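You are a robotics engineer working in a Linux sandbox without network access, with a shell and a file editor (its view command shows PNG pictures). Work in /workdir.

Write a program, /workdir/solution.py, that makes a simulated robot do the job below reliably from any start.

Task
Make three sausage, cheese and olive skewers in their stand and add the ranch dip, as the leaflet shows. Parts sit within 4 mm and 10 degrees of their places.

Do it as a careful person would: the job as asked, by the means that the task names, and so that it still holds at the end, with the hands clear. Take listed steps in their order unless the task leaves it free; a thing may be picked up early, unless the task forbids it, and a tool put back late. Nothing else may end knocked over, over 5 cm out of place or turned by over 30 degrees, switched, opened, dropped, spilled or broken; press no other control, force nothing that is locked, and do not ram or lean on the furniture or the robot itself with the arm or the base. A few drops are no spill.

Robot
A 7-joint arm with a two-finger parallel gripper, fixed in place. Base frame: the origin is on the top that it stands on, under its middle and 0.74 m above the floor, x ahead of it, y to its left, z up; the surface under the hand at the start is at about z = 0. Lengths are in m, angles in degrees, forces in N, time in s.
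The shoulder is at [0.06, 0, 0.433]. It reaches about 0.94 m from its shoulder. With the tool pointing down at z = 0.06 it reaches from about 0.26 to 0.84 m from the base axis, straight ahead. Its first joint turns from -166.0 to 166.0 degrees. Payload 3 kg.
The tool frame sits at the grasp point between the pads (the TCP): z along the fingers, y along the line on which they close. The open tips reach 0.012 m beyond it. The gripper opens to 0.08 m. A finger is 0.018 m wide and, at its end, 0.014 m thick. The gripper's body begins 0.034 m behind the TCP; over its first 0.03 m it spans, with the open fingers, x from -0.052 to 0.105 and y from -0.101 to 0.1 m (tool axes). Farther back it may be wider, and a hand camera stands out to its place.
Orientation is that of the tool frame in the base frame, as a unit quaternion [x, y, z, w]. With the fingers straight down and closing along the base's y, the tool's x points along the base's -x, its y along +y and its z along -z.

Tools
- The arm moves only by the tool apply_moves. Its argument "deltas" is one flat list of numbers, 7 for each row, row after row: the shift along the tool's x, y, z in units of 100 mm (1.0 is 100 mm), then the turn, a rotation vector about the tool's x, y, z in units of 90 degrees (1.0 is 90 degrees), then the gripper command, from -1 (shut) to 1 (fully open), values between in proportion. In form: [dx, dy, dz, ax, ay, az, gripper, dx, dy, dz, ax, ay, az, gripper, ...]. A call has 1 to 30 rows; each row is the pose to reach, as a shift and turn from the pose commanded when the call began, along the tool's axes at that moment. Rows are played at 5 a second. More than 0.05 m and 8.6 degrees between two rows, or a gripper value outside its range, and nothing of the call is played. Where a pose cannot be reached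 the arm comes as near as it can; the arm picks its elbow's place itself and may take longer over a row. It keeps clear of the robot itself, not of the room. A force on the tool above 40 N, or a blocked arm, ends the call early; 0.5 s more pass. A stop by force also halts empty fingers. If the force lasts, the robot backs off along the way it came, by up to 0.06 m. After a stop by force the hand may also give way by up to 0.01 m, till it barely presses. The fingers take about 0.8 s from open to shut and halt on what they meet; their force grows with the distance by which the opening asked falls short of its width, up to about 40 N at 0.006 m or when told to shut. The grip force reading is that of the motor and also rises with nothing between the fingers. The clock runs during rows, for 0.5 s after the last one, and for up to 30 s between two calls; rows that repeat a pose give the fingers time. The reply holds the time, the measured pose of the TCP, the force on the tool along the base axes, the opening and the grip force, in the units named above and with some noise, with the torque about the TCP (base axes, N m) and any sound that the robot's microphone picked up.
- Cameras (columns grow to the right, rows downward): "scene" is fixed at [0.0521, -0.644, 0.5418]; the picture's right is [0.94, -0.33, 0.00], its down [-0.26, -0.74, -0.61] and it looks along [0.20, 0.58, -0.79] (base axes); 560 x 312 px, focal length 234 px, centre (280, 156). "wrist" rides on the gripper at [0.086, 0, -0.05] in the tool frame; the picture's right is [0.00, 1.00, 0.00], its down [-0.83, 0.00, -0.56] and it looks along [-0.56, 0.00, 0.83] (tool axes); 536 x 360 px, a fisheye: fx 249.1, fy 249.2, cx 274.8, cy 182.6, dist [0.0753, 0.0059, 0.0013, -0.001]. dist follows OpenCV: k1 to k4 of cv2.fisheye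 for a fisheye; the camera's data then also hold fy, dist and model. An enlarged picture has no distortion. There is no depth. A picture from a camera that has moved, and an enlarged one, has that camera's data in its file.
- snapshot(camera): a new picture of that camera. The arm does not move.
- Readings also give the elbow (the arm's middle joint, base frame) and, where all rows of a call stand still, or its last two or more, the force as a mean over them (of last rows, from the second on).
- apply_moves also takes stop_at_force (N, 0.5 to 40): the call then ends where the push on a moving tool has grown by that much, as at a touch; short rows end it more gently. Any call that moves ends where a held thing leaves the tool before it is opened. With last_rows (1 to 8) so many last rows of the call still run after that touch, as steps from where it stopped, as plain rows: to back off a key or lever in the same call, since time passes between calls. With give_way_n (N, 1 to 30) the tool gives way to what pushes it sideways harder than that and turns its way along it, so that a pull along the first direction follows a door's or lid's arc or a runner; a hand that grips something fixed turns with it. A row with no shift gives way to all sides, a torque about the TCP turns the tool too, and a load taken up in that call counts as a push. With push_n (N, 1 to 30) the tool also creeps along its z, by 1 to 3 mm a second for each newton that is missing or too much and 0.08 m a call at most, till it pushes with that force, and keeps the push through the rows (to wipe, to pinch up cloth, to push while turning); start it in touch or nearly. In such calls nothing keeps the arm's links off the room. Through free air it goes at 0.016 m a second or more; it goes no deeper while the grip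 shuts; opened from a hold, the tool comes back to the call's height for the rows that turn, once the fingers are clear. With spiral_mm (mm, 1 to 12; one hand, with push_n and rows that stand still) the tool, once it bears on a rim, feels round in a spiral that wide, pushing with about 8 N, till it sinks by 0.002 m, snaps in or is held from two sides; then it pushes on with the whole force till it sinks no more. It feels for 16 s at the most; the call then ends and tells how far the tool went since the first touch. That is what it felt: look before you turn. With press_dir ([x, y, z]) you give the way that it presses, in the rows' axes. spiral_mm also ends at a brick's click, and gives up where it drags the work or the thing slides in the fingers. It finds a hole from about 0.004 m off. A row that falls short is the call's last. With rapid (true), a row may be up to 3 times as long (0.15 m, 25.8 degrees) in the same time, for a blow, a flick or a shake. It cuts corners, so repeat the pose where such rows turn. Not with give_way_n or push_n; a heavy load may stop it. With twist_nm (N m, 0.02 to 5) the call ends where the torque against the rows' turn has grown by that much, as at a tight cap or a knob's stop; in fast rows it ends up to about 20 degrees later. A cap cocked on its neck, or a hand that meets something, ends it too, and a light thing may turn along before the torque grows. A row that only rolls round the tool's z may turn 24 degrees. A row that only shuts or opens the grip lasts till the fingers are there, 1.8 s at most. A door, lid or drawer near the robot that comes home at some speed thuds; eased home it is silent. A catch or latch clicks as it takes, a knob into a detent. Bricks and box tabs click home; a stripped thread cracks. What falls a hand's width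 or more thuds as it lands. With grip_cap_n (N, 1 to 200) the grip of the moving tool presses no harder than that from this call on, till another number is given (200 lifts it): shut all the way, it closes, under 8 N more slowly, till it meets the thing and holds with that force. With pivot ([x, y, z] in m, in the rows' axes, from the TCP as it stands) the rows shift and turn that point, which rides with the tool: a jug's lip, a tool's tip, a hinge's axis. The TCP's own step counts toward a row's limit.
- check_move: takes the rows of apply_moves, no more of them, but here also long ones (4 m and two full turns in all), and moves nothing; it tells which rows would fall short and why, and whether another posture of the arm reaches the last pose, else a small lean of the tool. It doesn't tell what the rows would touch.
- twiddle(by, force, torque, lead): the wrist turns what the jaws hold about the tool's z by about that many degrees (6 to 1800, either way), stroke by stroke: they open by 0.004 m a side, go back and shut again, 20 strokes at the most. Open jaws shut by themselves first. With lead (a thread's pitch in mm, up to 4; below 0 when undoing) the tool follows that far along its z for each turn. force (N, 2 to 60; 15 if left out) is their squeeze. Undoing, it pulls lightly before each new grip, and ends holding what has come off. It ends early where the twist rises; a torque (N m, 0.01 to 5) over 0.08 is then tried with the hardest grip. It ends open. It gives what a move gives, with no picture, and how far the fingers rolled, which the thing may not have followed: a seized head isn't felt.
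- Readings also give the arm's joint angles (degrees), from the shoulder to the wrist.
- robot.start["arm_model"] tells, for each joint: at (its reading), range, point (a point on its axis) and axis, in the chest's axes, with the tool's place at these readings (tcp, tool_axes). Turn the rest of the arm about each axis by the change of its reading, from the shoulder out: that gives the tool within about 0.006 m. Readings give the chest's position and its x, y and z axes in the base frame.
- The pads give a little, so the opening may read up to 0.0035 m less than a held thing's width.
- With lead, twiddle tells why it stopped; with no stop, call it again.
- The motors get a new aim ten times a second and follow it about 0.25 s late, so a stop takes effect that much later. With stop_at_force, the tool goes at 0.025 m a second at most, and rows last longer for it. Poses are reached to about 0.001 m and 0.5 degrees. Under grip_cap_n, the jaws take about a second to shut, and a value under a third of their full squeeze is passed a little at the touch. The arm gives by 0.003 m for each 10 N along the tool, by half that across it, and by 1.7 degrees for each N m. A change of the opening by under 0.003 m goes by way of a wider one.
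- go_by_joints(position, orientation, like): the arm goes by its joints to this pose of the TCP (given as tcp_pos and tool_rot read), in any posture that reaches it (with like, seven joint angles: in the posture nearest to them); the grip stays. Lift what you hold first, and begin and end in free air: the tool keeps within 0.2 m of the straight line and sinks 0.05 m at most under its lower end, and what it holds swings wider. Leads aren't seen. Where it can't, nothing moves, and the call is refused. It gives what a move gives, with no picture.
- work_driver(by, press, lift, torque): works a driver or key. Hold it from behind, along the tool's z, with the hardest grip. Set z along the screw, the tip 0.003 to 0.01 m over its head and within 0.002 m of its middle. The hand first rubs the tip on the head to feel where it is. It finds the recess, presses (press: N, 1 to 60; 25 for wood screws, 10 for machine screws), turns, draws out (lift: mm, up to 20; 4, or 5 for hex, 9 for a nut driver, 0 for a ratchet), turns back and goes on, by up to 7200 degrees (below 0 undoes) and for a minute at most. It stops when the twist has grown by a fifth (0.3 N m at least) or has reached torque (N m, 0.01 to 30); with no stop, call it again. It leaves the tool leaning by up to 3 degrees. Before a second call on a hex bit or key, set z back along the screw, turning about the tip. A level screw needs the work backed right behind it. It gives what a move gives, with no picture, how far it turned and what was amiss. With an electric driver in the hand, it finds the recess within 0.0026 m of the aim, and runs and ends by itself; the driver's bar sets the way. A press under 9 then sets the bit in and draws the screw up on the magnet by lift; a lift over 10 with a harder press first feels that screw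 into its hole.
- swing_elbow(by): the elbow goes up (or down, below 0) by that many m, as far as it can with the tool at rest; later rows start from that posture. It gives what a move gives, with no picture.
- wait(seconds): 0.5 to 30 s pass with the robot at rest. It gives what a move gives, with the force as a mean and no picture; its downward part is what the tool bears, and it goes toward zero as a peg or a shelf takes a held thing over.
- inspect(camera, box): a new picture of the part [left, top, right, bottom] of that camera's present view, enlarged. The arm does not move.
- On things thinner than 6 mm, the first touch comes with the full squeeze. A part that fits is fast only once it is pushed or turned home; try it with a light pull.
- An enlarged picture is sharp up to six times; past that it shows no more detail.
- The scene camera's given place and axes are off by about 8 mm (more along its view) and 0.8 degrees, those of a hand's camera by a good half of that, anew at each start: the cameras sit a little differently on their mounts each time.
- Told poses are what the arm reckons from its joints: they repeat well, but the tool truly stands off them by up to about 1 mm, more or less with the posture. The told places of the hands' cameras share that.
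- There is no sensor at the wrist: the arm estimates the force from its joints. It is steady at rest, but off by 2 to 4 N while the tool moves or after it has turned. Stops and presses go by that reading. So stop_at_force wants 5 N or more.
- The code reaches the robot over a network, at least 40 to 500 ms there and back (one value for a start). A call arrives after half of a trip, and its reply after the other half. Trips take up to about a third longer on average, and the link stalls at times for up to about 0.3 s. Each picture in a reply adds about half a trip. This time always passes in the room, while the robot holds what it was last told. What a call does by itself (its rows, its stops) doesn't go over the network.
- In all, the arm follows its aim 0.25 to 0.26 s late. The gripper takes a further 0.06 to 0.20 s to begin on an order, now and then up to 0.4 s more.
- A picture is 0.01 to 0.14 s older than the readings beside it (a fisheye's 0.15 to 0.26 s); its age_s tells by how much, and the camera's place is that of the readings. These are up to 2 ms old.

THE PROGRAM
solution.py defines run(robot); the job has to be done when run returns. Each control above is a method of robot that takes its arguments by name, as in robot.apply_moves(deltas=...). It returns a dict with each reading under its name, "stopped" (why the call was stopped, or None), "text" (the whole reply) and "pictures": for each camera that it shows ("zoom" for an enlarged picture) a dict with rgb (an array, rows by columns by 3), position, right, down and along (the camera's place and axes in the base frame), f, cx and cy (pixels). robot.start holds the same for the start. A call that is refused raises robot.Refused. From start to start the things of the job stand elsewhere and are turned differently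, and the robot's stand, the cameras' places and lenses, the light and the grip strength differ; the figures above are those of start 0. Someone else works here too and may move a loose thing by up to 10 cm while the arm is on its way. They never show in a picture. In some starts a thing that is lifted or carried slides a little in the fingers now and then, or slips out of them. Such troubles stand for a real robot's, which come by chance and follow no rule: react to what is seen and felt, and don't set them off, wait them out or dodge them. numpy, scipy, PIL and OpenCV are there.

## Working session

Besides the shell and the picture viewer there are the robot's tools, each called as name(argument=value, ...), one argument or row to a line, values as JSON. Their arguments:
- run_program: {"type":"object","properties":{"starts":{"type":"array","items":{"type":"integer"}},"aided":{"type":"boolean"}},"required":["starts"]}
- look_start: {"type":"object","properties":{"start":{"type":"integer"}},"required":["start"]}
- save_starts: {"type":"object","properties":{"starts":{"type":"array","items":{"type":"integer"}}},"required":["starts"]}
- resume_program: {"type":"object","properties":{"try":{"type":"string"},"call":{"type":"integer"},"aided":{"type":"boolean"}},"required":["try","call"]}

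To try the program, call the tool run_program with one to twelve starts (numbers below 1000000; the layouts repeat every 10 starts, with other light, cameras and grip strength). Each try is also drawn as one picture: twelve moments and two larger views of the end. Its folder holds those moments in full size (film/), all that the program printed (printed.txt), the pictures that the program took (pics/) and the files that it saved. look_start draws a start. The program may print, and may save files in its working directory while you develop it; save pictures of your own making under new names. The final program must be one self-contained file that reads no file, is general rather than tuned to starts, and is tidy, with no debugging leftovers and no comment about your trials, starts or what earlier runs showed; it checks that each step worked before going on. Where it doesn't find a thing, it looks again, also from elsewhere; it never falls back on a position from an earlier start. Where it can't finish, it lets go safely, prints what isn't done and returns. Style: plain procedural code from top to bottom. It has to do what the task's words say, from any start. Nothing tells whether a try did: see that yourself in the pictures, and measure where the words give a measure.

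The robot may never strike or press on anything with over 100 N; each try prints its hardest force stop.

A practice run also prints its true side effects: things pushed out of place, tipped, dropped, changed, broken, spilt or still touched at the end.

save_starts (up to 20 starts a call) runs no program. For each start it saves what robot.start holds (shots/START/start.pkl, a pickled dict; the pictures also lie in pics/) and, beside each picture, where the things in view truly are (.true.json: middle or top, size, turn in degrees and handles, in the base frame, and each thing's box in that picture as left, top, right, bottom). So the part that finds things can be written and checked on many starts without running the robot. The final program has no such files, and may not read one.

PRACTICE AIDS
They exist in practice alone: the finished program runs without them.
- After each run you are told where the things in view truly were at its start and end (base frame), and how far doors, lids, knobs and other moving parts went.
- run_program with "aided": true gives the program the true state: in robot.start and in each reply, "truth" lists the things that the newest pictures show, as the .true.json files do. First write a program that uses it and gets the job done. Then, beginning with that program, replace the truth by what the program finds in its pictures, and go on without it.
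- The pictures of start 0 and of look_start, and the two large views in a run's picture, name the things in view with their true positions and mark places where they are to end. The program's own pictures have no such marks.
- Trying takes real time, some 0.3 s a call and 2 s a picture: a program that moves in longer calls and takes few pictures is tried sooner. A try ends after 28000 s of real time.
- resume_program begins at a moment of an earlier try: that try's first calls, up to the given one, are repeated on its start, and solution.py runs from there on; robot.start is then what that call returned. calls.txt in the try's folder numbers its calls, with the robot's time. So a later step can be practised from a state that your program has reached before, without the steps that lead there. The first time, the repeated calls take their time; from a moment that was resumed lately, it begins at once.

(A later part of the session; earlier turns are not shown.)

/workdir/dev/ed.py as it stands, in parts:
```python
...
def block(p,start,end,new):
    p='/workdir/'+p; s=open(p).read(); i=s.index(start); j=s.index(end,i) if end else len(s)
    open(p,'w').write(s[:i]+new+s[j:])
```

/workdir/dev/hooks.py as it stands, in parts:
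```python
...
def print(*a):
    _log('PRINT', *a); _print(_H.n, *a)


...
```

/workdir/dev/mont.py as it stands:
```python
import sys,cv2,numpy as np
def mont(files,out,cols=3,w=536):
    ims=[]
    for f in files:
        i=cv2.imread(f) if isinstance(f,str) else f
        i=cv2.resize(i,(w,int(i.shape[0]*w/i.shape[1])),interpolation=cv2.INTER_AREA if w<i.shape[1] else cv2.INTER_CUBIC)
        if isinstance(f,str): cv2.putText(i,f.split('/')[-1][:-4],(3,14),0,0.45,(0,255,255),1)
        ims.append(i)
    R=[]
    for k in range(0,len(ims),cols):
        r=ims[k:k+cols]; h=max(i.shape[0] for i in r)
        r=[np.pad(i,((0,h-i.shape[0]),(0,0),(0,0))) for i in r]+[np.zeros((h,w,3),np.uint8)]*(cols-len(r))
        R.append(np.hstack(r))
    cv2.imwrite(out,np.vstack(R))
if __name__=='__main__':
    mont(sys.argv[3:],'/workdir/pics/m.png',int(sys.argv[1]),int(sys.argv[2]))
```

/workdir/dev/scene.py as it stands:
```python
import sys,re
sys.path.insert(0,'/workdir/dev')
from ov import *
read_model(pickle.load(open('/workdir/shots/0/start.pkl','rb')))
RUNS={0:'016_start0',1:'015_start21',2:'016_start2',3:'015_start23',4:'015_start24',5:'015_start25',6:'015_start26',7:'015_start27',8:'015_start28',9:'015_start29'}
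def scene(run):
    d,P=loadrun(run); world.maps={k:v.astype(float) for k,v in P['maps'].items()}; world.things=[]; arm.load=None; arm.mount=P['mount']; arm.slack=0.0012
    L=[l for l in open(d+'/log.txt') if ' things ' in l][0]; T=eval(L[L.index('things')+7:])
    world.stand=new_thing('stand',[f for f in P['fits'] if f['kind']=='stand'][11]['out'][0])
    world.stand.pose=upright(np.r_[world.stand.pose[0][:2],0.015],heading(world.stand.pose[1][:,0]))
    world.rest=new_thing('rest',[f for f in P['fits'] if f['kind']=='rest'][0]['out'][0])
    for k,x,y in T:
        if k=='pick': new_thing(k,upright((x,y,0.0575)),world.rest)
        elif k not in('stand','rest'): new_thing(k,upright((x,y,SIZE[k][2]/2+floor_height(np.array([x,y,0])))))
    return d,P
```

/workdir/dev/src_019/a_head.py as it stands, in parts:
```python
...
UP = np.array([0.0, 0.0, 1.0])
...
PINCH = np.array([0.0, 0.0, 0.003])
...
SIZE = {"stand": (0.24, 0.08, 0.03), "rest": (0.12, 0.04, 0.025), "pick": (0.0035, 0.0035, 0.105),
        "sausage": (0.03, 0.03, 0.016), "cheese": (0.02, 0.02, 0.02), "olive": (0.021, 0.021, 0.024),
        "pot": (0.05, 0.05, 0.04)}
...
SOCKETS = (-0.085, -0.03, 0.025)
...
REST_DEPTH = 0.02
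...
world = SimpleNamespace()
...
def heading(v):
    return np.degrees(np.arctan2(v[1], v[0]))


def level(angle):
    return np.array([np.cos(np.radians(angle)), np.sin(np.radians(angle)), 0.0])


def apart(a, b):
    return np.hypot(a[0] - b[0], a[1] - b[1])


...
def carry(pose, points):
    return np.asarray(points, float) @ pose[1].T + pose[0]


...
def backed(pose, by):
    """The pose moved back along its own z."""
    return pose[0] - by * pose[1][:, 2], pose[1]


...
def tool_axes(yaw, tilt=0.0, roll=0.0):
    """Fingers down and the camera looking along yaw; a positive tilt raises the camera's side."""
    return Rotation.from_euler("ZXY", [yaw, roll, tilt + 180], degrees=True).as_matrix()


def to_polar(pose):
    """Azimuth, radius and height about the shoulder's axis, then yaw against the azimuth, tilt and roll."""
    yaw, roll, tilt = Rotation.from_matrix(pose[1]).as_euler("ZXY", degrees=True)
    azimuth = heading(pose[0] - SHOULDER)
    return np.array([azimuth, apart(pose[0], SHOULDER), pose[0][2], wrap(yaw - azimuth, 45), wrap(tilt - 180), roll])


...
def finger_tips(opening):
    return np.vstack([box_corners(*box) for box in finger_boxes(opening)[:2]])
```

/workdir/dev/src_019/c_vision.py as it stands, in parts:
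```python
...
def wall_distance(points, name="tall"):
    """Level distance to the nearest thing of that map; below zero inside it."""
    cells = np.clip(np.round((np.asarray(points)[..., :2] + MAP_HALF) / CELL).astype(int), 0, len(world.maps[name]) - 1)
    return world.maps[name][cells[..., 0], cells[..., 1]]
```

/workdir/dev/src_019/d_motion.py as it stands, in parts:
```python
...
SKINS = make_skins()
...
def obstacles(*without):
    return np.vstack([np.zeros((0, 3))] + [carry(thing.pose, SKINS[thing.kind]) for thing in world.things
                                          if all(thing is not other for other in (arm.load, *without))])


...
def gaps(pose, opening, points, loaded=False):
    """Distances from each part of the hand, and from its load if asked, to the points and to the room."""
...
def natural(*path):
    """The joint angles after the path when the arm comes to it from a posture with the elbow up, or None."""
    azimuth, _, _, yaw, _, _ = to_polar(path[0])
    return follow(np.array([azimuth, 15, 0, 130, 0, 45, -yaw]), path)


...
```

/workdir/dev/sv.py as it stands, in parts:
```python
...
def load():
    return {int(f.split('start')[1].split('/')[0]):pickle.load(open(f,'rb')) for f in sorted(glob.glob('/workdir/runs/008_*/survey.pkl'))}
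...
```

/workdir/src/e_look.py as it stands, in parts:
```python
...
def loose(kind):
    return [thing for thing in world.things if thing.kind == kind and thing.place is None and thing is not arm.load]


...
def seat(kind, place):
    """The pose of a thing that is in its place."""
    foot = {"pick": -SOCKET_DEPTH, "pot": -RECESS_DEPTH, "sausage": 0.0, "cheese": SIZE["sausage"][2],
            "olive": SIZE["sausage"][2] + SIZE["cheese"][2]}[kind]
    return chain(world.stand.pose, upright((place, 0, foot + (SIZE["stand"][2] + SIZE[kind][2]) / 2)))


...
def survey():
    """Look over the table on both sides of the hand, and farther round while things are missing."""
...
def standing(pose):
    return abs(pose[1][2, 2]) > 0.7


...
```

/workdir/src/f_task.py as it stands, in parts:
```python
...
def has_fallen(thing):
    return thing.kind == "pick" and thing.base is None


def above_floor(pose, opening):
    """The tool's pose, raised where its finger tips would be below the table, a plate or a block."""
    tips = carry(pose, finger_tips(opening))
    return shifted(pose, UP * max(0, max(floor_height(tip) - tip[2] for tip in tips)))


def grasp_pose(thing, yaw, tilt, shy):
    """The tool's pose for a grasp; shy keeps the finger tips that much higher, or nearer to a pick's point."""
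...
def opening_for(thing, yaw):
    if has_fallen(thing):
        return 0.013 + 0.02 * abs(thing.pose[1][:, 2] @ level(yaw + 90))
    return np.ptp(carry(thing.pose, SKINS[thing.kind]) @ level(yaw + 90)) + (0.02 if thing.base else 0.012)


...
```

```bash
cd /workdir && cat dev/ov.py | head -40; grep -n "GRASPS olive\|measure_piece olive\|TOOK\|LET GO\|PRINT" runs/021_start32/log.txt | cut -c1-200 | head -50
```

```text
"""overlay: python3 dev/ov.py RUN cols width fit# ...  (-> pics/m.png)"""
import sys,pickle,glob,cv2,numpy as np
sys.path.insert(0,'/workdir/dev')
from mont import mont
exec(''.join(open(f).read()+'\n' for f in sorted(glob.glob('/workdir/src/*.py'))))
world.random=np.random.default_rng(0)
def loadrun(run):
    d=glob.glob(f'/workdir/runs/{run}')[0]; return d,pickle.load(open(d+'/fits.pkl','rb'))
import json,functools
@functools.cache
def index(d): return [(f[:-4]+'png',json.load(open(f))) for f in sorted(glob.glob(d+'/pics/*.json')) if not f.endswith('true.json') and 'scene' not in f and '/000_' not in f]
def picfile(d,v):
    c=[(k,f) for k,(f,j) in enumerate(index(d)) if np.allclose(j['position'],v['position'],atol=1e-5) and abs(j['f']-v['f'])<1e-3 and abs(j['cx']-v['cx'])+abs(j['cy']-v['cy'])<1e-3]
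    return min(c,key=lambda t:abs(t[0]-v.get('pic',0)))[1]
def getviews(d,F):
    arm.mount,arm.slack=F['mount'],F['slack']; V=[]
    for v in F['views']:
        f=picfile(d,v); V.append(dict(v,rgb=cv2.imread(f)[...,::-1].copy()))
    return V
def draw(v,shape,pose,in_hand=False,label='',im=None,col=(0,255,0)):
    if im is None: im=v['rgb'][...,::-1].copy()
    cam=arm.mount if in_hand else camera_pose(v)
    pts,_,_=outline(shape,pose,v,cam)
    for p in project(v,carry(pose,pts),cam): cv2.circle(im,tuple((p*16).astype(int)),14,col,-1,cv2.LINE_AA,4)
    cv2.putText(im,label,(3,18),0,0.6,(0,255,255),2); return im
if __name__=='__main__':
    d,P=loadrun(sys.argv[1]); out=[]
    for k in sys.argv[4:]:
        F=P['fits'][int(k)]
        for v in getviews(d,F): out.append(draw(v,SHAPES[F['kind']],F['out'][0],F['in_hand'],f"#{k} c{v['call']} {F['out'][1]:.2f}"))
    mont(out,'/workdir/pics/m.png',int(sys.argv[2]),int(sys.argv[3]))
10:[56 121s] TOOK pick [-70.312, 0.373, 0.136, -27.23, -0.011, -0.162] [-8.6, 27.2, -47.5, 152.4, 67.3, 21.4, -21.0] 0.0029
18:[67 144s] LET GO pick [ 0.3857 -0.2311  0.0599] tcp z 0.0941
27:[83 169s] TOOK pick [-67.166, 0.338, 0.136, -30.376, 0.097, 0.237] [-50.4, 13.7, -8.5, 162.9, 32.8, 4.2, 6.1] 0.0029
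34:[96 193s] LET GO pick [ 0.3855 -0.2859  0.0599] tcp z 0.091
42:[111 217s] TOOK pick [-63.97, 0.307, 0.136, 116.394, -10.054, 0.165] [-61.8, 10.5, 2.7, 164.2, 44.1, 12.7, -155.3] 0.0029
50:[122 238s] LET GO pick [ 0.3849 -0.3415  0.0597] tcp z 0.0939
57:[136 261s] TOOK sausage [-50.132, 0.362, 0.058, 49.902, -0.115, -0.114] [-50.0, 32.7, 5.9, 153.3, 28.3, -6.8, -72.8] 0.0295
63:[152 288s] LET GO sausage [ 0.3862 -0.2304  0.0742] tcp z 0.0821
71:[168 319s] TOOK sausage [-32.07, 0.234, 0.065, 152.103, -20.128, -0.088] [-76.2, 31.2, 21.3, 162.4, -48.0, 12.6, -126.9] 0.0274
77:[185 352s] LET GO sausage [ 0.385  -0.2861  0.0704] tcp z 0.0807
84:[199 376s] TOOK sausage [-60.091, 0.203, 0.056, 45.009, 30.158, -0.136] [-70.1, 29.6, 8.8, 159.8, -65.0, 28.6, 20.6] 0.0286
90:[215 406s] LET GO sausage [ 0.3853 -0.3412  0.067 ] tcp z 0.0777
98:[229 432s] TOOK cheese [-57.351, 0.42, 0.06, 83.605, -9.962, 0.27] [-94.3, 39.7, 21.6, 141.5, -49.0, 5.2, -54.3] 0.0196
104:[245 457s] LET GO cheese [ 0.3851 -0.231   0.0743] tcp z 0.0826
113:[260 482s] TOOK cheese [-36.985, 0.268, 0.066, 41.242, 9.993, 0.027] [-18.8, 28.4, -12.1, 166.0, -1.0, -5.5, -33.2] 0.0196
119:[276 508s] LET GO cheese [ 0.3858 -0.2855  0.0758] tcp z 0.0824
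127:[290 532s] TOOK cheese [-65.776, 0.475, 0.058, -43.349, -0.133, 0.187] [-32.9, 42.3, -23.7, 130.5, 59.6, 18.2, 0.0] 0.0196
133:[306 560s] LET GO cheese [ 0.3851 -0.3415  0.0765] tcp z 0.0817
135:[312 567s] fit#205 measure_piece olive s=0.69 at [ 0.3926 -0.4577  0.009 ] d=0.0 yaw -90 tilt 97.5 err [-0.4  1.3 -1. ] true yaw 3.0 tilt 97
136:[312 567s] GRASPS olive [ 0.393 -0.458  0.009] 0 []
137:[312 567s] PRINT Trouble: there is no room to grasp the olive.
139:[318 576s] fit#213 measure_piece olive s=0.64 at [ 0.4334 -0.4789  0.018 ] d=0.1 yaw 0 tilt 0.0 err [-0.6  1.1 -1. ] true yaw -174.0 tilt 0
140:[318 576s] GRASPS olive [ 0.433 -0.479  0.018] 40 [[30.0, -20.0, 0.0], [15.0, -10.0, 0.004]]
144:[326 594s] TOOK olive [-53.505, 0.605, 0.066, 83.4, -20.367, -0.073] [-89.5, 54.6, 31.5, 109.5, -12.5, 24.2, -87.6] 0.0186
150:[342 622s] LET GO olive [ 0.3867 -0.2312  0.0786] tcp z 0.0849
152:[348 631s] fit#233 measure_piece olive s=0.69 at [ 0.1276 -0.3111  0.0106] d=0.0 yaw 0 tilt 0.0 err [-0.4  0.9 -1.4] true yaw 88.0 tilt 0
153:[348 631s] GRASPS olive [ 0.128 -0.311  0.011] 40 [[0.0, -10.0, 0.0], [345.0, -10.0, 0.0]]
157:[356 649s] TOOK olive [-79.126, 0.317, 0.059, 79.22, -9.984, -0.238] [-99.4, 34.0, 6.1, 160.7, -25.7, -15.4, -69.6] 0.0199
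163:[372 677s] LET GO olive [ 0.3853 -0.2862  0.0777] tcp z 0.0834
165:[378 684s] fit#253 measure_piece olive s=0.70 at [ 0.3927 -0.458   0.0084] d=0.0 yaw -75 tilt 97.4 err [-0.3  1.  -1.6] true yaw 3.0 tilt 97
166:[378 684s] GRASPS olive [ 0.393 -0.458  0.008] 0 []
167:[378 684s] PRINT Trouble: there is no room to grasp the olive.
169:[384 696s] fit#261 measure_piece olive s=0.73 at [ 0.3928 -0.4576  0.0091] d=0.0 yaw -75 tilt 97.5 err [-0.2  1.4 -0.9] true yaw 3.0 tilt 97
170:[384 696s] GRASPS olive [ 0.393 -0.458  0.009] 0 []
171:[384 696s] PRINT Trouble: there is no room to grasp the olive.
173:[390 706s] fit#269 measure_piece olive s=0.68 at [ 0.3929 -0.4577  0.0089] d=0.0 yaw -105 tilt 97.5 err [-0.1  1.3 -1.1] true yaw 3.0 tilt 97
174:[390 706s] GRASPS olive [ 0.393 -0.458  0.009] 0 []
175:[390 706s] PRINT Trouble: there is no room to grasp the olive.
176:[395 715s] fit#277 measure_piece olive s=0.70 at [ 0.3928 -0.4578  0.0083] d=0.0 yaw -75 tilt 97.3 err [-0.2  1.2 -1.7] true yaw 3.0 tilt 97
177:[395 715s] GRASPS olive [ 0.393 -0.458  0.008] 0 []
178:[395 715s] PRINT Trouble: there is no room to grasp the olive.
180:[401 728s] fit#285 measure_piece olive s=0.71 at [ 0.3929 -0.4578  0.009 ] d=0.0 yaw -90 tilt 97.6 err [-0.1  1.2 -1. ] true yaw 3.0 tilt 97
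181:[401 728s] GRASPS olive [ 0.393 -0.458  0.009] 0 []
182:[401 728s] PRINT Trouble: there is no room to grasp the olive.
184:[407 738s] fit#293 measure_piece olive s=0.70 at [ 0.3929 -0.4575  0.0092] d=0.0 yaw -105 tilt 97.4 err [-0.1  1.5 -0.8] true yaw 3.0 tilt 97
185:[407 738s] GRASPS olive [ 0.393 -0.458  0.009] 0 []
186:[407 738s] PRINT Trouble: there is no room to grasp the olive.
187:[412 747s] fit#301 measure_piece olive s=0.70 at [ 0.393  -0.4577  0.0083] d=0.1 yaw -90 tilt 97.2 err [-0.   1.3 -1.7] true yaw 3.0 tilt 97
188:[412 747s] GRASPS olive [ 0.393 -0.458  0.008] 0 []
189:[412 747s] PRINT Trouble: there is no room to grasp the olive.
```

```bash
cd /workdir && ls shots | head -30; ls shots/2; ls shots/2/pics 2>/dev/null; python3 - <<'E'
import json,glob
for s in (2,12):
    for f in glob.glob(f'shots/{s}/**/*scene*.true.json',recursive=True):
        d=json.load(open(f))
        d=d if isinstance(d,list) else d.get('things',d)
        for t in d:
            if 'olive' in t['name'] or 'plate' in t['name'] or 'stand' in t['name'] or 'leaf' in t['name']: print(s,{k:t[k] for k in t if k in('name','centre','yaw','tilt','size')})
E
```

```text
0
1
10
11
12
13
14
15
16
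17
18
19
2
3
36
4
5
6
7
8
9
pics
start.pkl
000_scene.json
000_scene.png
000_scene.true.json
000_wrist.json
000_wrist.png
000_wrist.true.json
2 {'name': 'skewer stand', 'centre': [0.387, -0.317, 0.015], 'size': [0.24, 0.08, 0.03], 'yaw': -90.0, 'tilt': 0}
2 {'name': 'green olive', 'centre': [0.128, -0.312, 0.012], 'size': [0.021, 0.021, 0.024], 'yaw': 88.0, 'tilt': 0}
2 {'name': 'green olive', 'centre': [0.434, -0.48, 0.019], 'size': [0.021, 0.021, 0.024], 'yaw': -174.0, 'tilt': 0}
2 {'name': 'green olive', 'centre': [0.393, -0.459, 0.01], 'size': [0.021, 0.021, 0.024], 'yaw': 3.0, 'tilt': 97}
2 {'name': 'skewer leaflet', 'centre': [0.57, -0.297, 0.133], 'size': [0.42, 0.193, 0.265], 'yaw': -92.0, 'tilt': 0}
12 {'name': 'skewer stand', 'centre': [0.387, -0.317, 0.015], 'size': [0.24, 0.08, 0.03], 'yaw': -90.0, 'tilt': 0}
12 {'name': 'green olive', 'centre': [0.128, -0.312, 0.012], 'size': [0.021, 0.021, 0.024], 'yaw': 88.0, 'tilt': 0}
12 {'name': 'green olive', 'centre': [0.434, -0.48, 0.019], 'size': [0.021, 0.021, 0.024], 'yaw': -174.0, 'tilt': 0}
12 {'name': 'green olive', 'centre': [0.393, -0.459, 0.01], 'size': [0.021, 0.021, 0.024], 'yaw': 3.0, 'tilt': 97}
12 {'name': 'skewer leaflet', 'centre': [0.57, -0.297, 0.133], 'size': [0.42, 0.193, 0.265], 'yaw': -92.0, 'tilt': 0}
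12 {'name': 'narrow tasting plate', 'centre': [0.34, -0.512, 0.004], 'size': [0.07, 0.2, 0.007], 'yaw': -90.0, 'tilt': 0}
```

```bash
cd /workdir && cat > dev/t20.py <<'E'
from scene import *
d,P=scene('021_start32')
ol=min(loose('olive'),key=lambda t:apart(t.pose[0],(0.393,-0.459)))
ol.pose=P['fits'][261]['out'][0]
# state: picks, sausages, cheeses, two olives in place
for kind in ('pick','sausage','cheese'):
    for t,pl in zip(loose(kind),SOCKETS): t.pose,t.place,t.base=seat(kind,pl),pl,world.stand
for t,pl in zip([o for o in loose('olive') if o is not ol],SOCKETS): t.pose,t.place,t.base=seat('olive',pl),pl,world.stand
print([(t.kind,np.round(t.pose[0],3).tolist()) for t in world.things if t.place is None])
names=['palm','side','cam1','cam2','cam3','wr','link','f0','f1','f2','f3','f4','f5','base1','base2','floor','flat','low','tall','tall2']
own=heading(ol.pose[1][:,2]); pts=obstacles(ol)
print(own, [wall_distance(ol.pose[0],n) for n in world.maps])
for turned in (0,180,-15,15,165,195):
  for tilt in (-26,-17,-10,0,10,20):
    for shy in (0,0.004):
        way=own+turned,tilt,shy; pose=grasp_pose(ol,*way)
        g=np.min([gaps(backed(pose,b),opening_for(ol,way[0]),pts) for b in (0,.025,.05)],0)
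        print(turned,tilt,shy,round(to_polar(pose)[3]),natural(pose) is not None,[(n,round(x*1000,1)) for n,x in zip(names,g) if x<0.003])
E
cd dev && python3 t20.py
```

```text
[('stand', [0.386, -0.316, 0.015]), ('rest', [0.191, -0.312, 0.012]), ('olive', [0.393, -0.458, 0.009]), ('pot', [0.27, -0.595, 0.02]), ('pot', [0.247, 0.462, 0.02])]
89.71161558712389 [np.float64(0.07501220703125), np.float64(0.442626953125), np.float64(0.0200042724609375)]
0 -26 0 144 True [('tall', np.float64(-8.0))]
0 -26 0.004 144 True [('tall', np.float64(-6.2))]
0 -17 0 144 True [('tall', np.float64(-10.2))]
0 -17 0.004 144 True [('tall', np.float64(-8.4))]
0 -10 0 144 True [('tall', np.float64(-9.4))]
0 -10 0.004 144 True [('tall', np.float64(-7.5))]
0 0 0 144 True [('tall', np.float64(-9.2))]
0 0 0.004 144 True [('tall', np.float64(-7.4))]
0 10 0 144 True [('tall', np.float64(-8.3))]
0 10 0.004 144 True [('tall', np.float64(-6.5))]
0 20 0 144 True [('tall', np.float64(-10.2))]
0 20 0.004 144 True [('tall', np.float64(-8.4))]
180 -26 0 -37 True [('cam1', np.float64(-7.3)), ('cam2', np.float64(-12.0)), ('cam3', np.float64(-12.0)), ('f0', np.float64(-0.8)), ('f1', np.float64(-0.7)), ('f2', np.float64(1.5)), ('f3', np.float64(1.6)), ('f4', np.float64(-2.3)), ('f5', np.float64(-2.2)), ('tall', np.float64(-11.6))]
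180 -26 0.004 -37 True [('cam1', np.float64(-7.2)), ('cam2', np.float64(-13.1)), ('cam3', np.float64(-13.1)), ('f0', np.float64(1.0)), ('f1', np.float64(1.0)), ('f2', np.float64(2.2)), ('f3', np.float64(2.2)), ('f4', np.float64(-0.5)), ('f5', np.float64(-0.5)), ('tall', np.float64(-9.8))]
180 -17 0 -37 True [('cam1', np.float64(-7.4)), ('cam2', np.float64(-11.9)), ('cam3', np.float64(-8.3)), ('f0', np.float64(2.7)), ('f1', np.float64(2.8)), ('f4', np.float64(1.2)), ('f5', np.float64(1.3)), ('tall', np.float64(-9.6))]
180 -17 0.004 -37 True [('cam1', np.float64(-7.0)), ('cam2', np.float64(-12.0)), ('cam3', np.float64(-7.6)), ('f4', np.float64(2.4)), ('f5', np.float64(2.4)), ('tall', np.float64(-7.8))]
180 -10 0 -37 True [('cam1', np.float64(-6.4)), ('cam2', np.float64(-12.4)), ('cam3', np.float64(-0.7)), ('tall', np.float64(-8.3))]
180 -10 0.004 -37 True [('cam1', np.float64(-6.4)), ('cam2', np.float64(-10.2)), ('cam3', np.float64(0.0)), ('tall', np.float64(-6.5))]
180 0 0 -36 True [('cam2', np.float64(1.0)), ('tall', np.float64(-9.3))]
180 0 0.004 -36 True [('cam2', np.float64(1.0)), ('tall', np.float64(-7.5))]
180 10 0 -36 True [('tall', np.float64(-9.4))]
180 10 0.004 -36 True [('tall', np.float64(-7.5))]
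180 20 0 -36 True [('tall', np.float64(-10.2))]
180 20 0.004 -36 True [('tall', np.float64(-8.4))]
-15 -26 0 129 True [('tall', np.float64(-0.7))]
-15 -26 0.004 129 True [('tall', np.float64(1.2))]
-15 -17 0 129 True [('flat', np.float64(2.5)), ('tall', np.float64(-3.9))]
-15 -17 0.004 129 True [('flat', np.float64(2.5)), ('tall', np.float64(-2.0))]
-15 -10 0 129 True [('flat', np.float64(2.5)), ('tall', np.float64(-7.1))]
-15 -10 0.004 129 True [('flat', np.float64(2.5)), ('tall', np.float64(-5.2))]
-15 0 0 129 True [('flat', np.float64(-2.5)), ('tall', np.float64(-9.2))]
-15 0 0.004 129 True [('flat', np.float64(-2.5)), ('tall', np.float64(-7.4))]
-15 10 0 129 True [('f2', np.float64(2.9)), ('f4', np.float64(1.1)), ('flat', np.float64(-2.5)), ('tall', np.float64(-12.7))]
-15 10 0.004 129 True [('f2', np.float64(2.3)), ('f4', np.float64(1.8)), ('tall', np.float64(-10.9))]
-15 20 0 129 True [('wr', np.float64(-0.4)), ('f0', np.float64(0.8)), ('f2', np.float64(0.5)), ('f4', np.float64(-2.6)), ('flat', np.float64(2.9)), ('tall', np.float64(-16.9))]
-15 20 0.004 129 True [('wr', np.float64(1.0)), ('f0', np.float64(2.2)), ('f2', np.float64(0.6)), ('f4', np.float64(-0.6)), ('tall', np.float64(-15.1))]
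15 -26 0 159 True [('tall', np.float64(-20.6))]
15 -26 0.004 159 True [('tall', np.float64(-18.7))]
15 -17 0 159 True [('flat', np.float64(2.5)), ('tall', np.float64(-16.3))]
15 -17 0.004 159 True [('flat', np.float64(2.5)), ('tall', np.float64(-14.5))]
15 -10 0 159 True [('flat', np.float64(2.5)), ('tall', np.float64(-15.0))]
15 -10 0.004 159 True [('flat', np.float64(2.5)), ('tall', np.float64(-13.2))]
15 0 0 159 True [('flat', np.float64(-2.5)), ('tall', np.float64(-11.4))]
15 0 0.004 159 True [('flat', np.float64(-2.5)), ('tall', np.float64(-9.6))]
15 10 0 159 True [('f3', np.float64(2.8)), ('f5', np.float64(0.9)), ('flat', np.float64(-2.5)), ('tall', np.float64(-6.4))]
15 10 0.004 159 True [('f3', np.float64(2.2)), ('f5', np.float64(1.6)), ('tall', np.float64(-4.6))]
15 20 0 159 True [('f1', np.float64(0.6)), ('f3', np.float64(0.9)), ('f5', np.float64(-2.8)), ('flat', np.float64(2.9)), ('tall', np.float64(-3.5))]
15 20 0.004 159 True [('f1', np.float64(2.0)), ('f3', np.float64(1.0)), ('f5', np.float64(-0.5)), ('tall', np.float64(-1.7))]
165 -26 0 -52 True [('cam1', np.float64(-6.7)), ('cam2', np.float64(-7.8)), ('wr', np.float64(2.2)), ('f1', np.float64(-3.8)), ('f3', np.float64(-4.0)), ('f5', np.float64(-3.2)), ('tall', np.float64(-18.7))]
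165 -26 0.004 -52 True [('cam1', np.float64(-6.6)), ('cam2', np.float64(-4.2)), ('f1', np.float64(-0.6)), ('f3', np.float64(-0.8)), ('f5', np.float64(-1.5)), ('tall', np.float64(-16.8))]
165 -17 0 -52 True [('cam1', np.float64(0.6)), ('f1', np.float64(-2.5)), ('f3', np.float64(-2.6)), ('f5', np.float64(-2.5)), ('tall', np.float64(-15.4))]
165 -17 0.004 -52 True [('f1', np.float64(-0.4)), ('f3', np.float64(-0.8)), ('f5', np.float64(0.8)), ('tall', np.float64(-13.6))]
165 -10 0 -52 True [('f1', np.float64(-1.3)), ('f3', np.float64(-1.0)), ('f5', np.float64(-2.8)), ('tall', np.float64(-15.0))]
165 -10 0.004 -52 True [('f1', np.float64(0.3)), ('f3', np.float64(-0.8)), ('f5', np.float64(0.8)), ('tall', np.float64(-13.2))]
165 0 0 -52 True [('f1', np.float64(2.4)), ('f3', np.float64(0.2)), ('f5', np.float64(-1.1)), ('tall', np.float64(-11.4))]
165 0 0.004 -52 True [('f1', np.float64(2.4)), ('f3', np.float64(0.2)), ('f5', np.float64(1.1)), ('tall', np.float64(-9.6))]
165 10 0 -51 True [('f1', np.float64(1.9)), ('f3', np.float64(1.5)), ('f5', np.float64(2.3)), ('tall', np.float64(-7.1))]
165 10 0.004 -51 True [('f1', np.float64(1.9)), ('f3', np.float64(2.1)), ('tall', np.float64(-5.2))]
165 20 0 -51 True [('f1', np.float64(0.8)), ('tall', np.float64(-5.6))]
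165 20 0.004 -51 True [('f1', np.float64(1.8)), ('tall', np.float64(-3.8))]
195 -26 0 -22 True [('cam1', np.float64(-6.6)), ('cam2', np.float64(-7.7)), ('cam3', np.float64(-4.1)), ('f0', np.float64(-4.1)), ('f2', np.float64(-3.9)), ('f4', np.float64(-2.6)), ('tall', np.float64(-0.7))]
195 -26 0.004 -22 True [('cam1', np.float64(-6.7)), ('cam2', np.float64(-6.1)), ('cam3', np.float64(-3.4)), ('f0', np.float64(-0.5)), ('f2', np.float64(-0.9)), ('f4', np.float64(-1.6)), ('tall', np.float64(1.2))]
195 -17 0 -21 True [('cam1', np.float64(-4.2)), ('cam2', np.float64(-5.7)), ('cam3', np.float64(-3.4)), ('f0', np.float64(-2.0)), ('f2', np.float64(-2.8)), ('f4', np.float64(-2.4)), ('tall', np.float64(-1.5))]
195 -17 0.004 -21 True [('cam1', np.float64(-4.2)), ('cam2', np.float64(-3.4)), ('cam3', np.float64(-3.4)), ('f0', np.float64(-0.3)), ('f2', np.float64(-0.8)), ('f4', np.float64(0.8)), ('tall', np.float64(0.3))]
195 -10 0 -21 True [('cam1', np.float64(-3.4)), ('cam2', np.float64(-3.4)), ('cam3', np.float64(2.8)), ('f0', np.float64(-1.5)), ('f2', np.float64(-1.2)), ('f4', np.float64(-2.7)), ('tall', np.float64(-4.9))]
195 -10 0.004 -21 True [('cam1', np.float64(-3.4)), ('cam2', np.float64(-3.4)), ('f0', np.float64(0.3)), ('f2', np.float64(-0.8)), ('f4', np.float64(0.8)), ('tall', np.float64(-3.1))]
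195 0 0 -21 True [('f0', np.float64(2.2)), ('f2', np.float64(0.9)), ('f4', np.float64(-1.3)), ('tall', np.float64(-10.6))]
195 0 0.004 -21 True [('f0', np.float64(2.2)), ('f2', np.float64(0.9)), ('f4', np.float64(1.1)), ('tall', np.float64(-8.8))]
195 10 0 -21 True [('f0', np.float64(1.7)), ('f2', np.float64(1.5)), ('f4', np.float64(2.1)), ('tall', np.float64(-12.7))]
195 10 0.004 -21 True [('f0', np.float64(1.7)), ('f2', np.float64(2.1)), ('tall', np.float64(-10.9))]
195 20 0 -21 True [('f0', np.float64(0.6)), ('tall', np.float64(-16.9))]
195 20 0.004 -21 True [('f0', np.float64(1.6)), ('tall', np.float64(-15.1))]
```

```bash
cd /workdir && python3 - <<'E'
import json,glob,numpy as np,pickle
from collections import defaultdict
L=defaultdict(dict)
def add(s,d):
    for t in d:
        key=(t['name'],round(t['centre'][0],2),round(t['centre'][1],2))
        if not any(k[0]==key[0] and np.hypot(v['centre'][0]-t['centre'][0],v['centre'][1]-t['centre'][1])<0.012 for k,v in L[s].items()): L[s][key]=t
for s in range(20):
    for f in glob.glob(f'shots/{s}/pics/*.true.json'):
        d=json.load(open(f)); d=d if isinstance(d,list) else d.get('things',d); add(s%10,d)
for r in glob.glob('runs/008_*/survey.pkl'):
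    pass
for s in range(10):
    T=list(L[s].values())
    print('== layout',s,[(t['name'],t['centre'][:2],t['size'][:2],t['yaw']) for t in T if t['name'] not in('green olive','cheese cube','sausage slice','steel pick','ranch pot')])
    print('   ',[(t['name'][:6],t['centre'],t['tilt']) for t in T if t['name'] in('green olive','cheese cube','sausage slice','ranch pot')])
E
```

```text
== layout 0 [('skewer stand', [0.335, -0.388], [0.24, 0.08], -177.0), ('narrow tasting plate', [0.34, -0.512], [0.07, 0.2], -90.0), ('skewer leaflet', [0.576, -0.305], [0.42, 0.193], -92.0), ('pick rest', [0.162, -0.289], [0.12, 0.04], -82.0)]
    [('sausag', [0.065, -0.387, 0.008], 0), ('cheese', [0.41, -0.269, 0.01], 0), ('green ', [0.335, -0.586, 0.012], 0), ('sausag', [0.373, -0.107, 0.015], 0), ('cheese', [0.106, -0.452, 0.01], 0), ('green ', [0.135, -0.175, 0.012], 0), ('sausag', [0.436, -0.144, 0.008], 0), ('cheese', [0.281, -0.194, 0.01], 0), ('green ', [0.286, -0.277, 0.012], 0), ('ranch ', [0.18, -0.564, 0.02], 0)]
== layout 1 [('skewer stand', [0.456, 0.004], [0.24, 0.08], -45.0), ('skewer leaflet', [0.639, 0.186], [0.42, 0.193], -45.0), ('brass thumb screw', [0.262, 0.297], [0.025, 0.025], 135.0), ('pick rest', [0.306, -0.122], [0.12, 0.04], -57.0), ('narrow tasting plate', [0.602, -0.122], [0.07, 0.2], -45.0)]
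    [('sausag', [0.221, 0.049, 0.015], 0), ('cheese', [0.368, -0.004, 0.01], 0), ('green ', [0.492, -0.262, 0.012], 0), ('sausag', [0.472, 0.131, 0.008], 0), ('cheese', [0.381, 0.231, 0.01], 0), ('green ', [0.386, -0.091, 0.012], 0), ('sausag', [0.423, 0.174, 0.008], 0), ('cheese', [0.582, 0.053, 0.01], 0), ('green ', [0.594, -0.015, 0.012], 0), ('ranch ', [0.432, -0.212, 0.02], 0)]
== layout 2 [('skewer stand', [0.387, -0.317], [0.24, 0.08], -90.0), ('skewer leaflet', [0.57, -0.297], [0.42, 0.193], -92.0), ('pick rest', [0.192, -0.313], [0.12, 0.04], -97.0), ('narrow tasting plate', [0.34, -0.512], [0.07, 0.2], -90.0)]
    [('sausag', [0.14, -0.171, 0.008], 0), ('cheese', [0.295, -0.351, 0.01], 0), ('green ', [0.128, -0.312, 0.012], 0), ('sausag', [0.251, -0.111, 0.015], 0), ('cheese', [0.256, -0.434, 0.01], 0), ('green ', [0.434, -0.48, 0.019], 0), ('sausag', [0.293, -0.279, 0.008], 0), ('cheese', [0.267, -0.163, 0.017], 0), ('green ', [0.393, -0.459, 0.01], 97), ('ranch ', [0.273, -0.601, 0.02], 0)]
== layout 3 [('skewer stand', [0.441, 0.045], [0.24, 0.08], 50.0), ('skewer leaflet', [0.639, 0.186], [0.42, 0.193], -45.0), ('long tasting plate', [0.289, 0.087], [0.115, 0.2], -53.0), ('brass thumb screw', [0.262, 0.297], [0.025, 0.025], 135.0)]
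    [('sausag', [0.241, 0.024, 0.015], 0), ('cheese', [0.544, -0.059, 0.01], 0), ('green ', [0.482, -0.336, 0.012], 0), ('sausag', [0.42, 0.185, 0.008], 0), ('cheese', [0.566, -0.018, 0.01], 0), ('green ', [0.499, -0.014, 0.012], 0), ('sausag', [0.376, 0.13, 0.015], 0), ('cheese', [0.283, 0.089, 0.017], 0), ('green ', [0.507, -0.106, 0.012], 0), ('ranch ', [0.354, -0.254, 0.02], 0)]
== layout 4 [('skewer stand', [0.338, -0.334], [0.24, 0.08], -97.0), ('skewer leaflet', [0.583, -0.306], [0.42, 0.193], -90.0), ('narrow tasting plate', [0.34, -0.512], [0.07, 0.2], -90.0), ('brass thumb screw', [0.395, 0.025], [0.025, 0.025], 90.0), ('lifting knob', [0.335, 0.025], [0.028, 0.028], 90.0), ('lever grip', [0.347, 0.099], [0.022, 0.022], -90.0), ('long tasting plate', [0.262, -0.116], [0.115, 0.2], -88.0)]
    [('sausag', [0.097, -0.293, 0.008], 0), ('cheese', [0.442, -0.09, 0.01], 0), ('green ', [0.203, -0.468, 0.012], 0), ('sausag', [0.43, -0.23, 0.008], 0), ('cheese', [0.442, -0.377, 0.01], 0), ('green ', [0.23, -0.281, 0.012], 0), ('sausag', [0.261, -0.105, 0.015], 0), ('cheese', [0.185, -0.174, 0.017], 0), ('green ', [0.391, -0.611, 0.012], 0), ('ranch ', [0.14, -0.557, 0.02], 0)]
== layout 5 [('skewer stand', [0.329, -0.29], [0.24, 0.08], -87.0), ('pick rest', [0.192, -0.273], [0.12, 0.04], -96.0), ('narrow tasting plate', [0.34, -0.462], [0.07, 0.2], -90.0)]
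    [('sausag', [0.348, -0.06, 0.015], 0), ('cheese', [0.351, -0.131, 0.01], 0), ('green ', [0.432, -0.539, 0.012], 0), ('sausag', [0.441, -0.195, 0.008], 0), ('cheese', [0.232, -0.378, 0.01], 0), ('green ', [0.128, -0.184, 0.012], 0), ('sausag', [0.465, -0.008, 0.008], 0), ('cheese', [0.445, -0.12, 0.01], 0), ('green ', [0.085, -0.285, 0.012], 0), ('ranch ', [0.434, -0.38, 0.02], 0)]
== layout 6 [('skewer stand', [0.237, 0.26], [0.24, 0.08], -178.0), ('skewer leaflet', [0.22, 0.584], [0.42, 0.193], 0.0), ('narrow tasting plate', [0.412, 0.34], [0.07, 0.2], 0.0), ('pick rest', [0.288, 0.163], [0.12, 0.04], 8.0)]
    [('sausag', [0.047, 0.26, 0.015], 0), ('cheese', [0.233, 0.029, 0.01], 0), ('green ', [0.505, 0.371, 0.012], 0), ('sausag', [0.304, 0.438, 0.008], 0), ('cheese', [0.224, 0.366, 0.01], 0), ('green ', [0.286, 0.376, 0.012], 0), ('sausag', [0.161, 0.391, 0.008], 0), ('green ', [0.503, 0.269, 0.012], 0), ('ranch ', [0.316, 0.04, 0.02], 0), ('cheese', [-0.043, 0.434, 0.01], 0)]
== layout 7 [('skewer stand', [0.325, -0.27], [0.24, 0.08], -90.0), ('brass thumb screw', [0.395, 0.075], [0.025, 0.025], 90.0), ('lifting knob', [0.335, 0.075], [0.028, 0.028], 90.0), ('narrow tasting plate', [0.34, -0.462], [0.07, 0.2], -90.0), ('pick rest', [0.173, -0.292], [0.12, 0.04], -93.0)]
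    [('sausag', [0.415, -0.176, 0.008], 0), ('cheese', [0.408, -0.372, 0.01], 0), ('green ', [0.416, -0.586, 0.012], 0), ('sausag', [0.083, -0.238, 0.008], 0), ('cheese', [0.407, -0.247, 0.01], 0), ('green ', [0.136, -0.198, 0.012], 0), ('sausag', [0.245, -0.306, 0.008], 0), ('cheese', [0.23, -0.179, 0.01], 0), ('green ', [0.055, -0.454, 0.012], 0), ('ranch ', [0.18, -0.413, 0.02], 0)]
== layout 8 [('skewer stand', [0.325, -0.32], [0.24, 0.08], -90.0), ('pick rest', [0.176, -0.298], [0.12, 0.04], -86.0), ('narrow tasting plate', [0.34, -0.512], [0.07, 0.2], -90.0)]
    [('sausag', [0.25, -0.23, 0.008], 0), ('cheese', [0.408, -0.367, 0.01], 0), ('green ', [0.146, -0.497, 0.012], 0), ('sausag', [0.08, -0.312, 0.008], 0), ('cheese', [0.226, -0.37, 0.01], 0), ('green ', [0.44, -0.439, 0.012], 0), ('sausag', [0.447, -0.21, 0.008], 0), ('cheese', [0.448, -0.394, 0.01], 0), ('green ', [0.15, -0.4, 0.012], 0), ('ranch ', [0.059, -0.448, 0.02], 0)]
== layout 9 [('skewer stand', [-0.009, -0.389], [0.24, 0.08], 118.0), ('skewer leaflet', [0.584, -0.32], [0.42, 0.193], -90.0), ('long tasting plate', [0.283, -0.135], [0.115, 0.2], -93.0), ('brass thumb screw', [0.395, 0.025], [0.025, 0.025], 90.0), ('lifting knob', [0.335, 0.025], [0.028, 0.028], 90.0), ('lever pad', [0.275, 0.025], [0.024, 0.024], 90.0), ('pick rest', [0.156, -0.307], [0.12, 0.04], -75.0), ('narrow tasting plate', [0.279, -0.51], [0.07, 0.2], -110.0)]
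    [('sausag', [0.345, -0.109, 0.015], 0), ('cheese', [0.279, -0.352, 0.01], 0), ('green ', [0.358, -0.378, 0.012], 0), ('sausag', [0.381, -0.278, 0.008], 0), ('cheese', [0.303, -0.411, 0.01], 0), ('sausag', [0.433, -0.169, 0.008], 0), ('cheese', [0.446, -0.311, 0.01], 0), ('green ', [0.285, -0.548, 0.019], 0), ('ranch ', [0.387, -0.668, 0.02], 0), ('green ', [0.226, -0.49, 0.019], 0)]
```

```bash
cd /workdir && cp -r src dev/src_021 && python3 - <<'E'
import sys; sys.path.insert(0,'dev')
from ed import *
p='src/f_task.py'
block(p,'def grasp_pose(thing, yaw, tilt, shy):','def fallen_strain',
'''def grasp_pose(thing, yaw, tilt, shy, aside=0.0):
    """The tool's pose for a grasp; shy keeps the finger tips that much higher, or nearer to a pick's point.

    With aside the hand stands that far off the thing's middle, and one finger sweeps it to the other.
    """
    axes, (width, _, height) = tool_axes(yaw, tilt), SIZE[thing.kind]
    if thing.kind == "pick":
        shaft, hole = carry(thing.pose, UP * np.c_[[height / 2 - 0.022 + shy, (REST_DEPTH - height) / 2]])
        if has_fallen(thing):
            return above_floor((shaft - axes @ PINCH, axes), 0)
        return shaft + ((hole - shaft) @ axes[:, 1] + aside) * axes[:, 1] - axes @ PINCH, axes
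    reach = (finger_tips(0) @ axes[2]).min()
    if standing(thing.pose):
        tips, ahead = (0.027 if thing.kind == "pot" else 0.005) - height / 2, 0.0
    else:
        tips, ahead = 0.003 - width / 2, -0.003
    centre = thing.pose[0] + ahead * level(yaw) + axes @ (0, aside, -0.005)
    return np.r_[centre[:2], thing.pose[0][2] + tips + shy - reach], axes


def opening_for(thing, yaw, tilt=0.0, shy=0.0, aside=0.0):
    if has_fallen(thing):
        return 0.013 + 0.02 * abs(thing.pose[1][:, 2] @ level(yaw + 90))
    return np.ptp(carry(thing.pose, SKINS[thing.kind]) @ level(yaw + 90)) + (0.02 if thing.base else 0.012) + 2 * abs(aside)


''')
print(open('dev/ed.py').read())
E
sed -n 28,60p src/f_task.py
```

```text
def sub(p,*pairs):
    p='/workdir/'+p; s=open(p).read()
    for a,b in pairs:
        assert s.count(a)==1,(p,a,s.count(a))
        s=s.replace(a,b)
    open(p,'w').write(s)
def block(p,start,end,new):
    p='/workdir/'+p; s=open(p).read(); i=s.index(start); j=s.index(end,i) if end else len(s)
    open(p,'w').write(s[:i]+new+s[j:])


def above_floor(pose, opening):
    """The tool's pose, raised where its finger tips would be below the table, a plate or a block."""
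    tips = carry(pose, finger_tips(opening))
    return shifted(pose, UP * max(0, max(floor_height(tip) - tip[2] for tip in tips)))


def grasp_pose(thing, yaw, tilt, shy, aside=0.0):
    """The tool's pose for a grasp; shy keeps the finger tips that much higher, or nearer to a pick's point.

    With aside the hand stands that far off the thing's middle, and one finger sweeps it to the other.
    """
    axes, (width, _, height) = tool_axes(yaw, tilt), SIZE[thing.kind]
    if thing.kind == "pick":
        shaft, hole = carry(thing.pose, UP * np.c_[[height / 2 - 0.022 + shy, (REST_DEPTH - height) / 2]])
        if has_fallen(thing):
            return above_floor((shaft - axes @ PINCH, axes), 0)
        return shaft + ((hole - shaft) @ axes[:, 1] + aside) * axes[:, 1] - axes @ PINCH, axes
    reach = (finger_tips(0) @ axes[2]).min()
    if standing(thing.pose):
        tips, ahead = (0.027 if thing.kind == "pot" else 0.005) - height / 2, 0.0
    else:
        tips, ahead = 0.003 - width / 2, -0.003
    centre = thing.pose[0] + ahead * level(yaw) + axes @ (0, aside, -0.005)
    return np.r_[centre[:2], thing.pose[0][2] + tips + shy - reach], axes


def opening_for(thing, yaw, tilt=0.0, shy=0.0, aside=0.0):
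    if has_fallen(thing):
        return 0.013 + 0.02 * abs(thing.pose[1][:, 2] @ level(yaw + 90))
    return np.ptp(carry(thing.pose, SKINS[thing.kind]) @ level(yaw + 90)) + (0.02 if thing.base else 0.012) + 2 * abs(aside)
```

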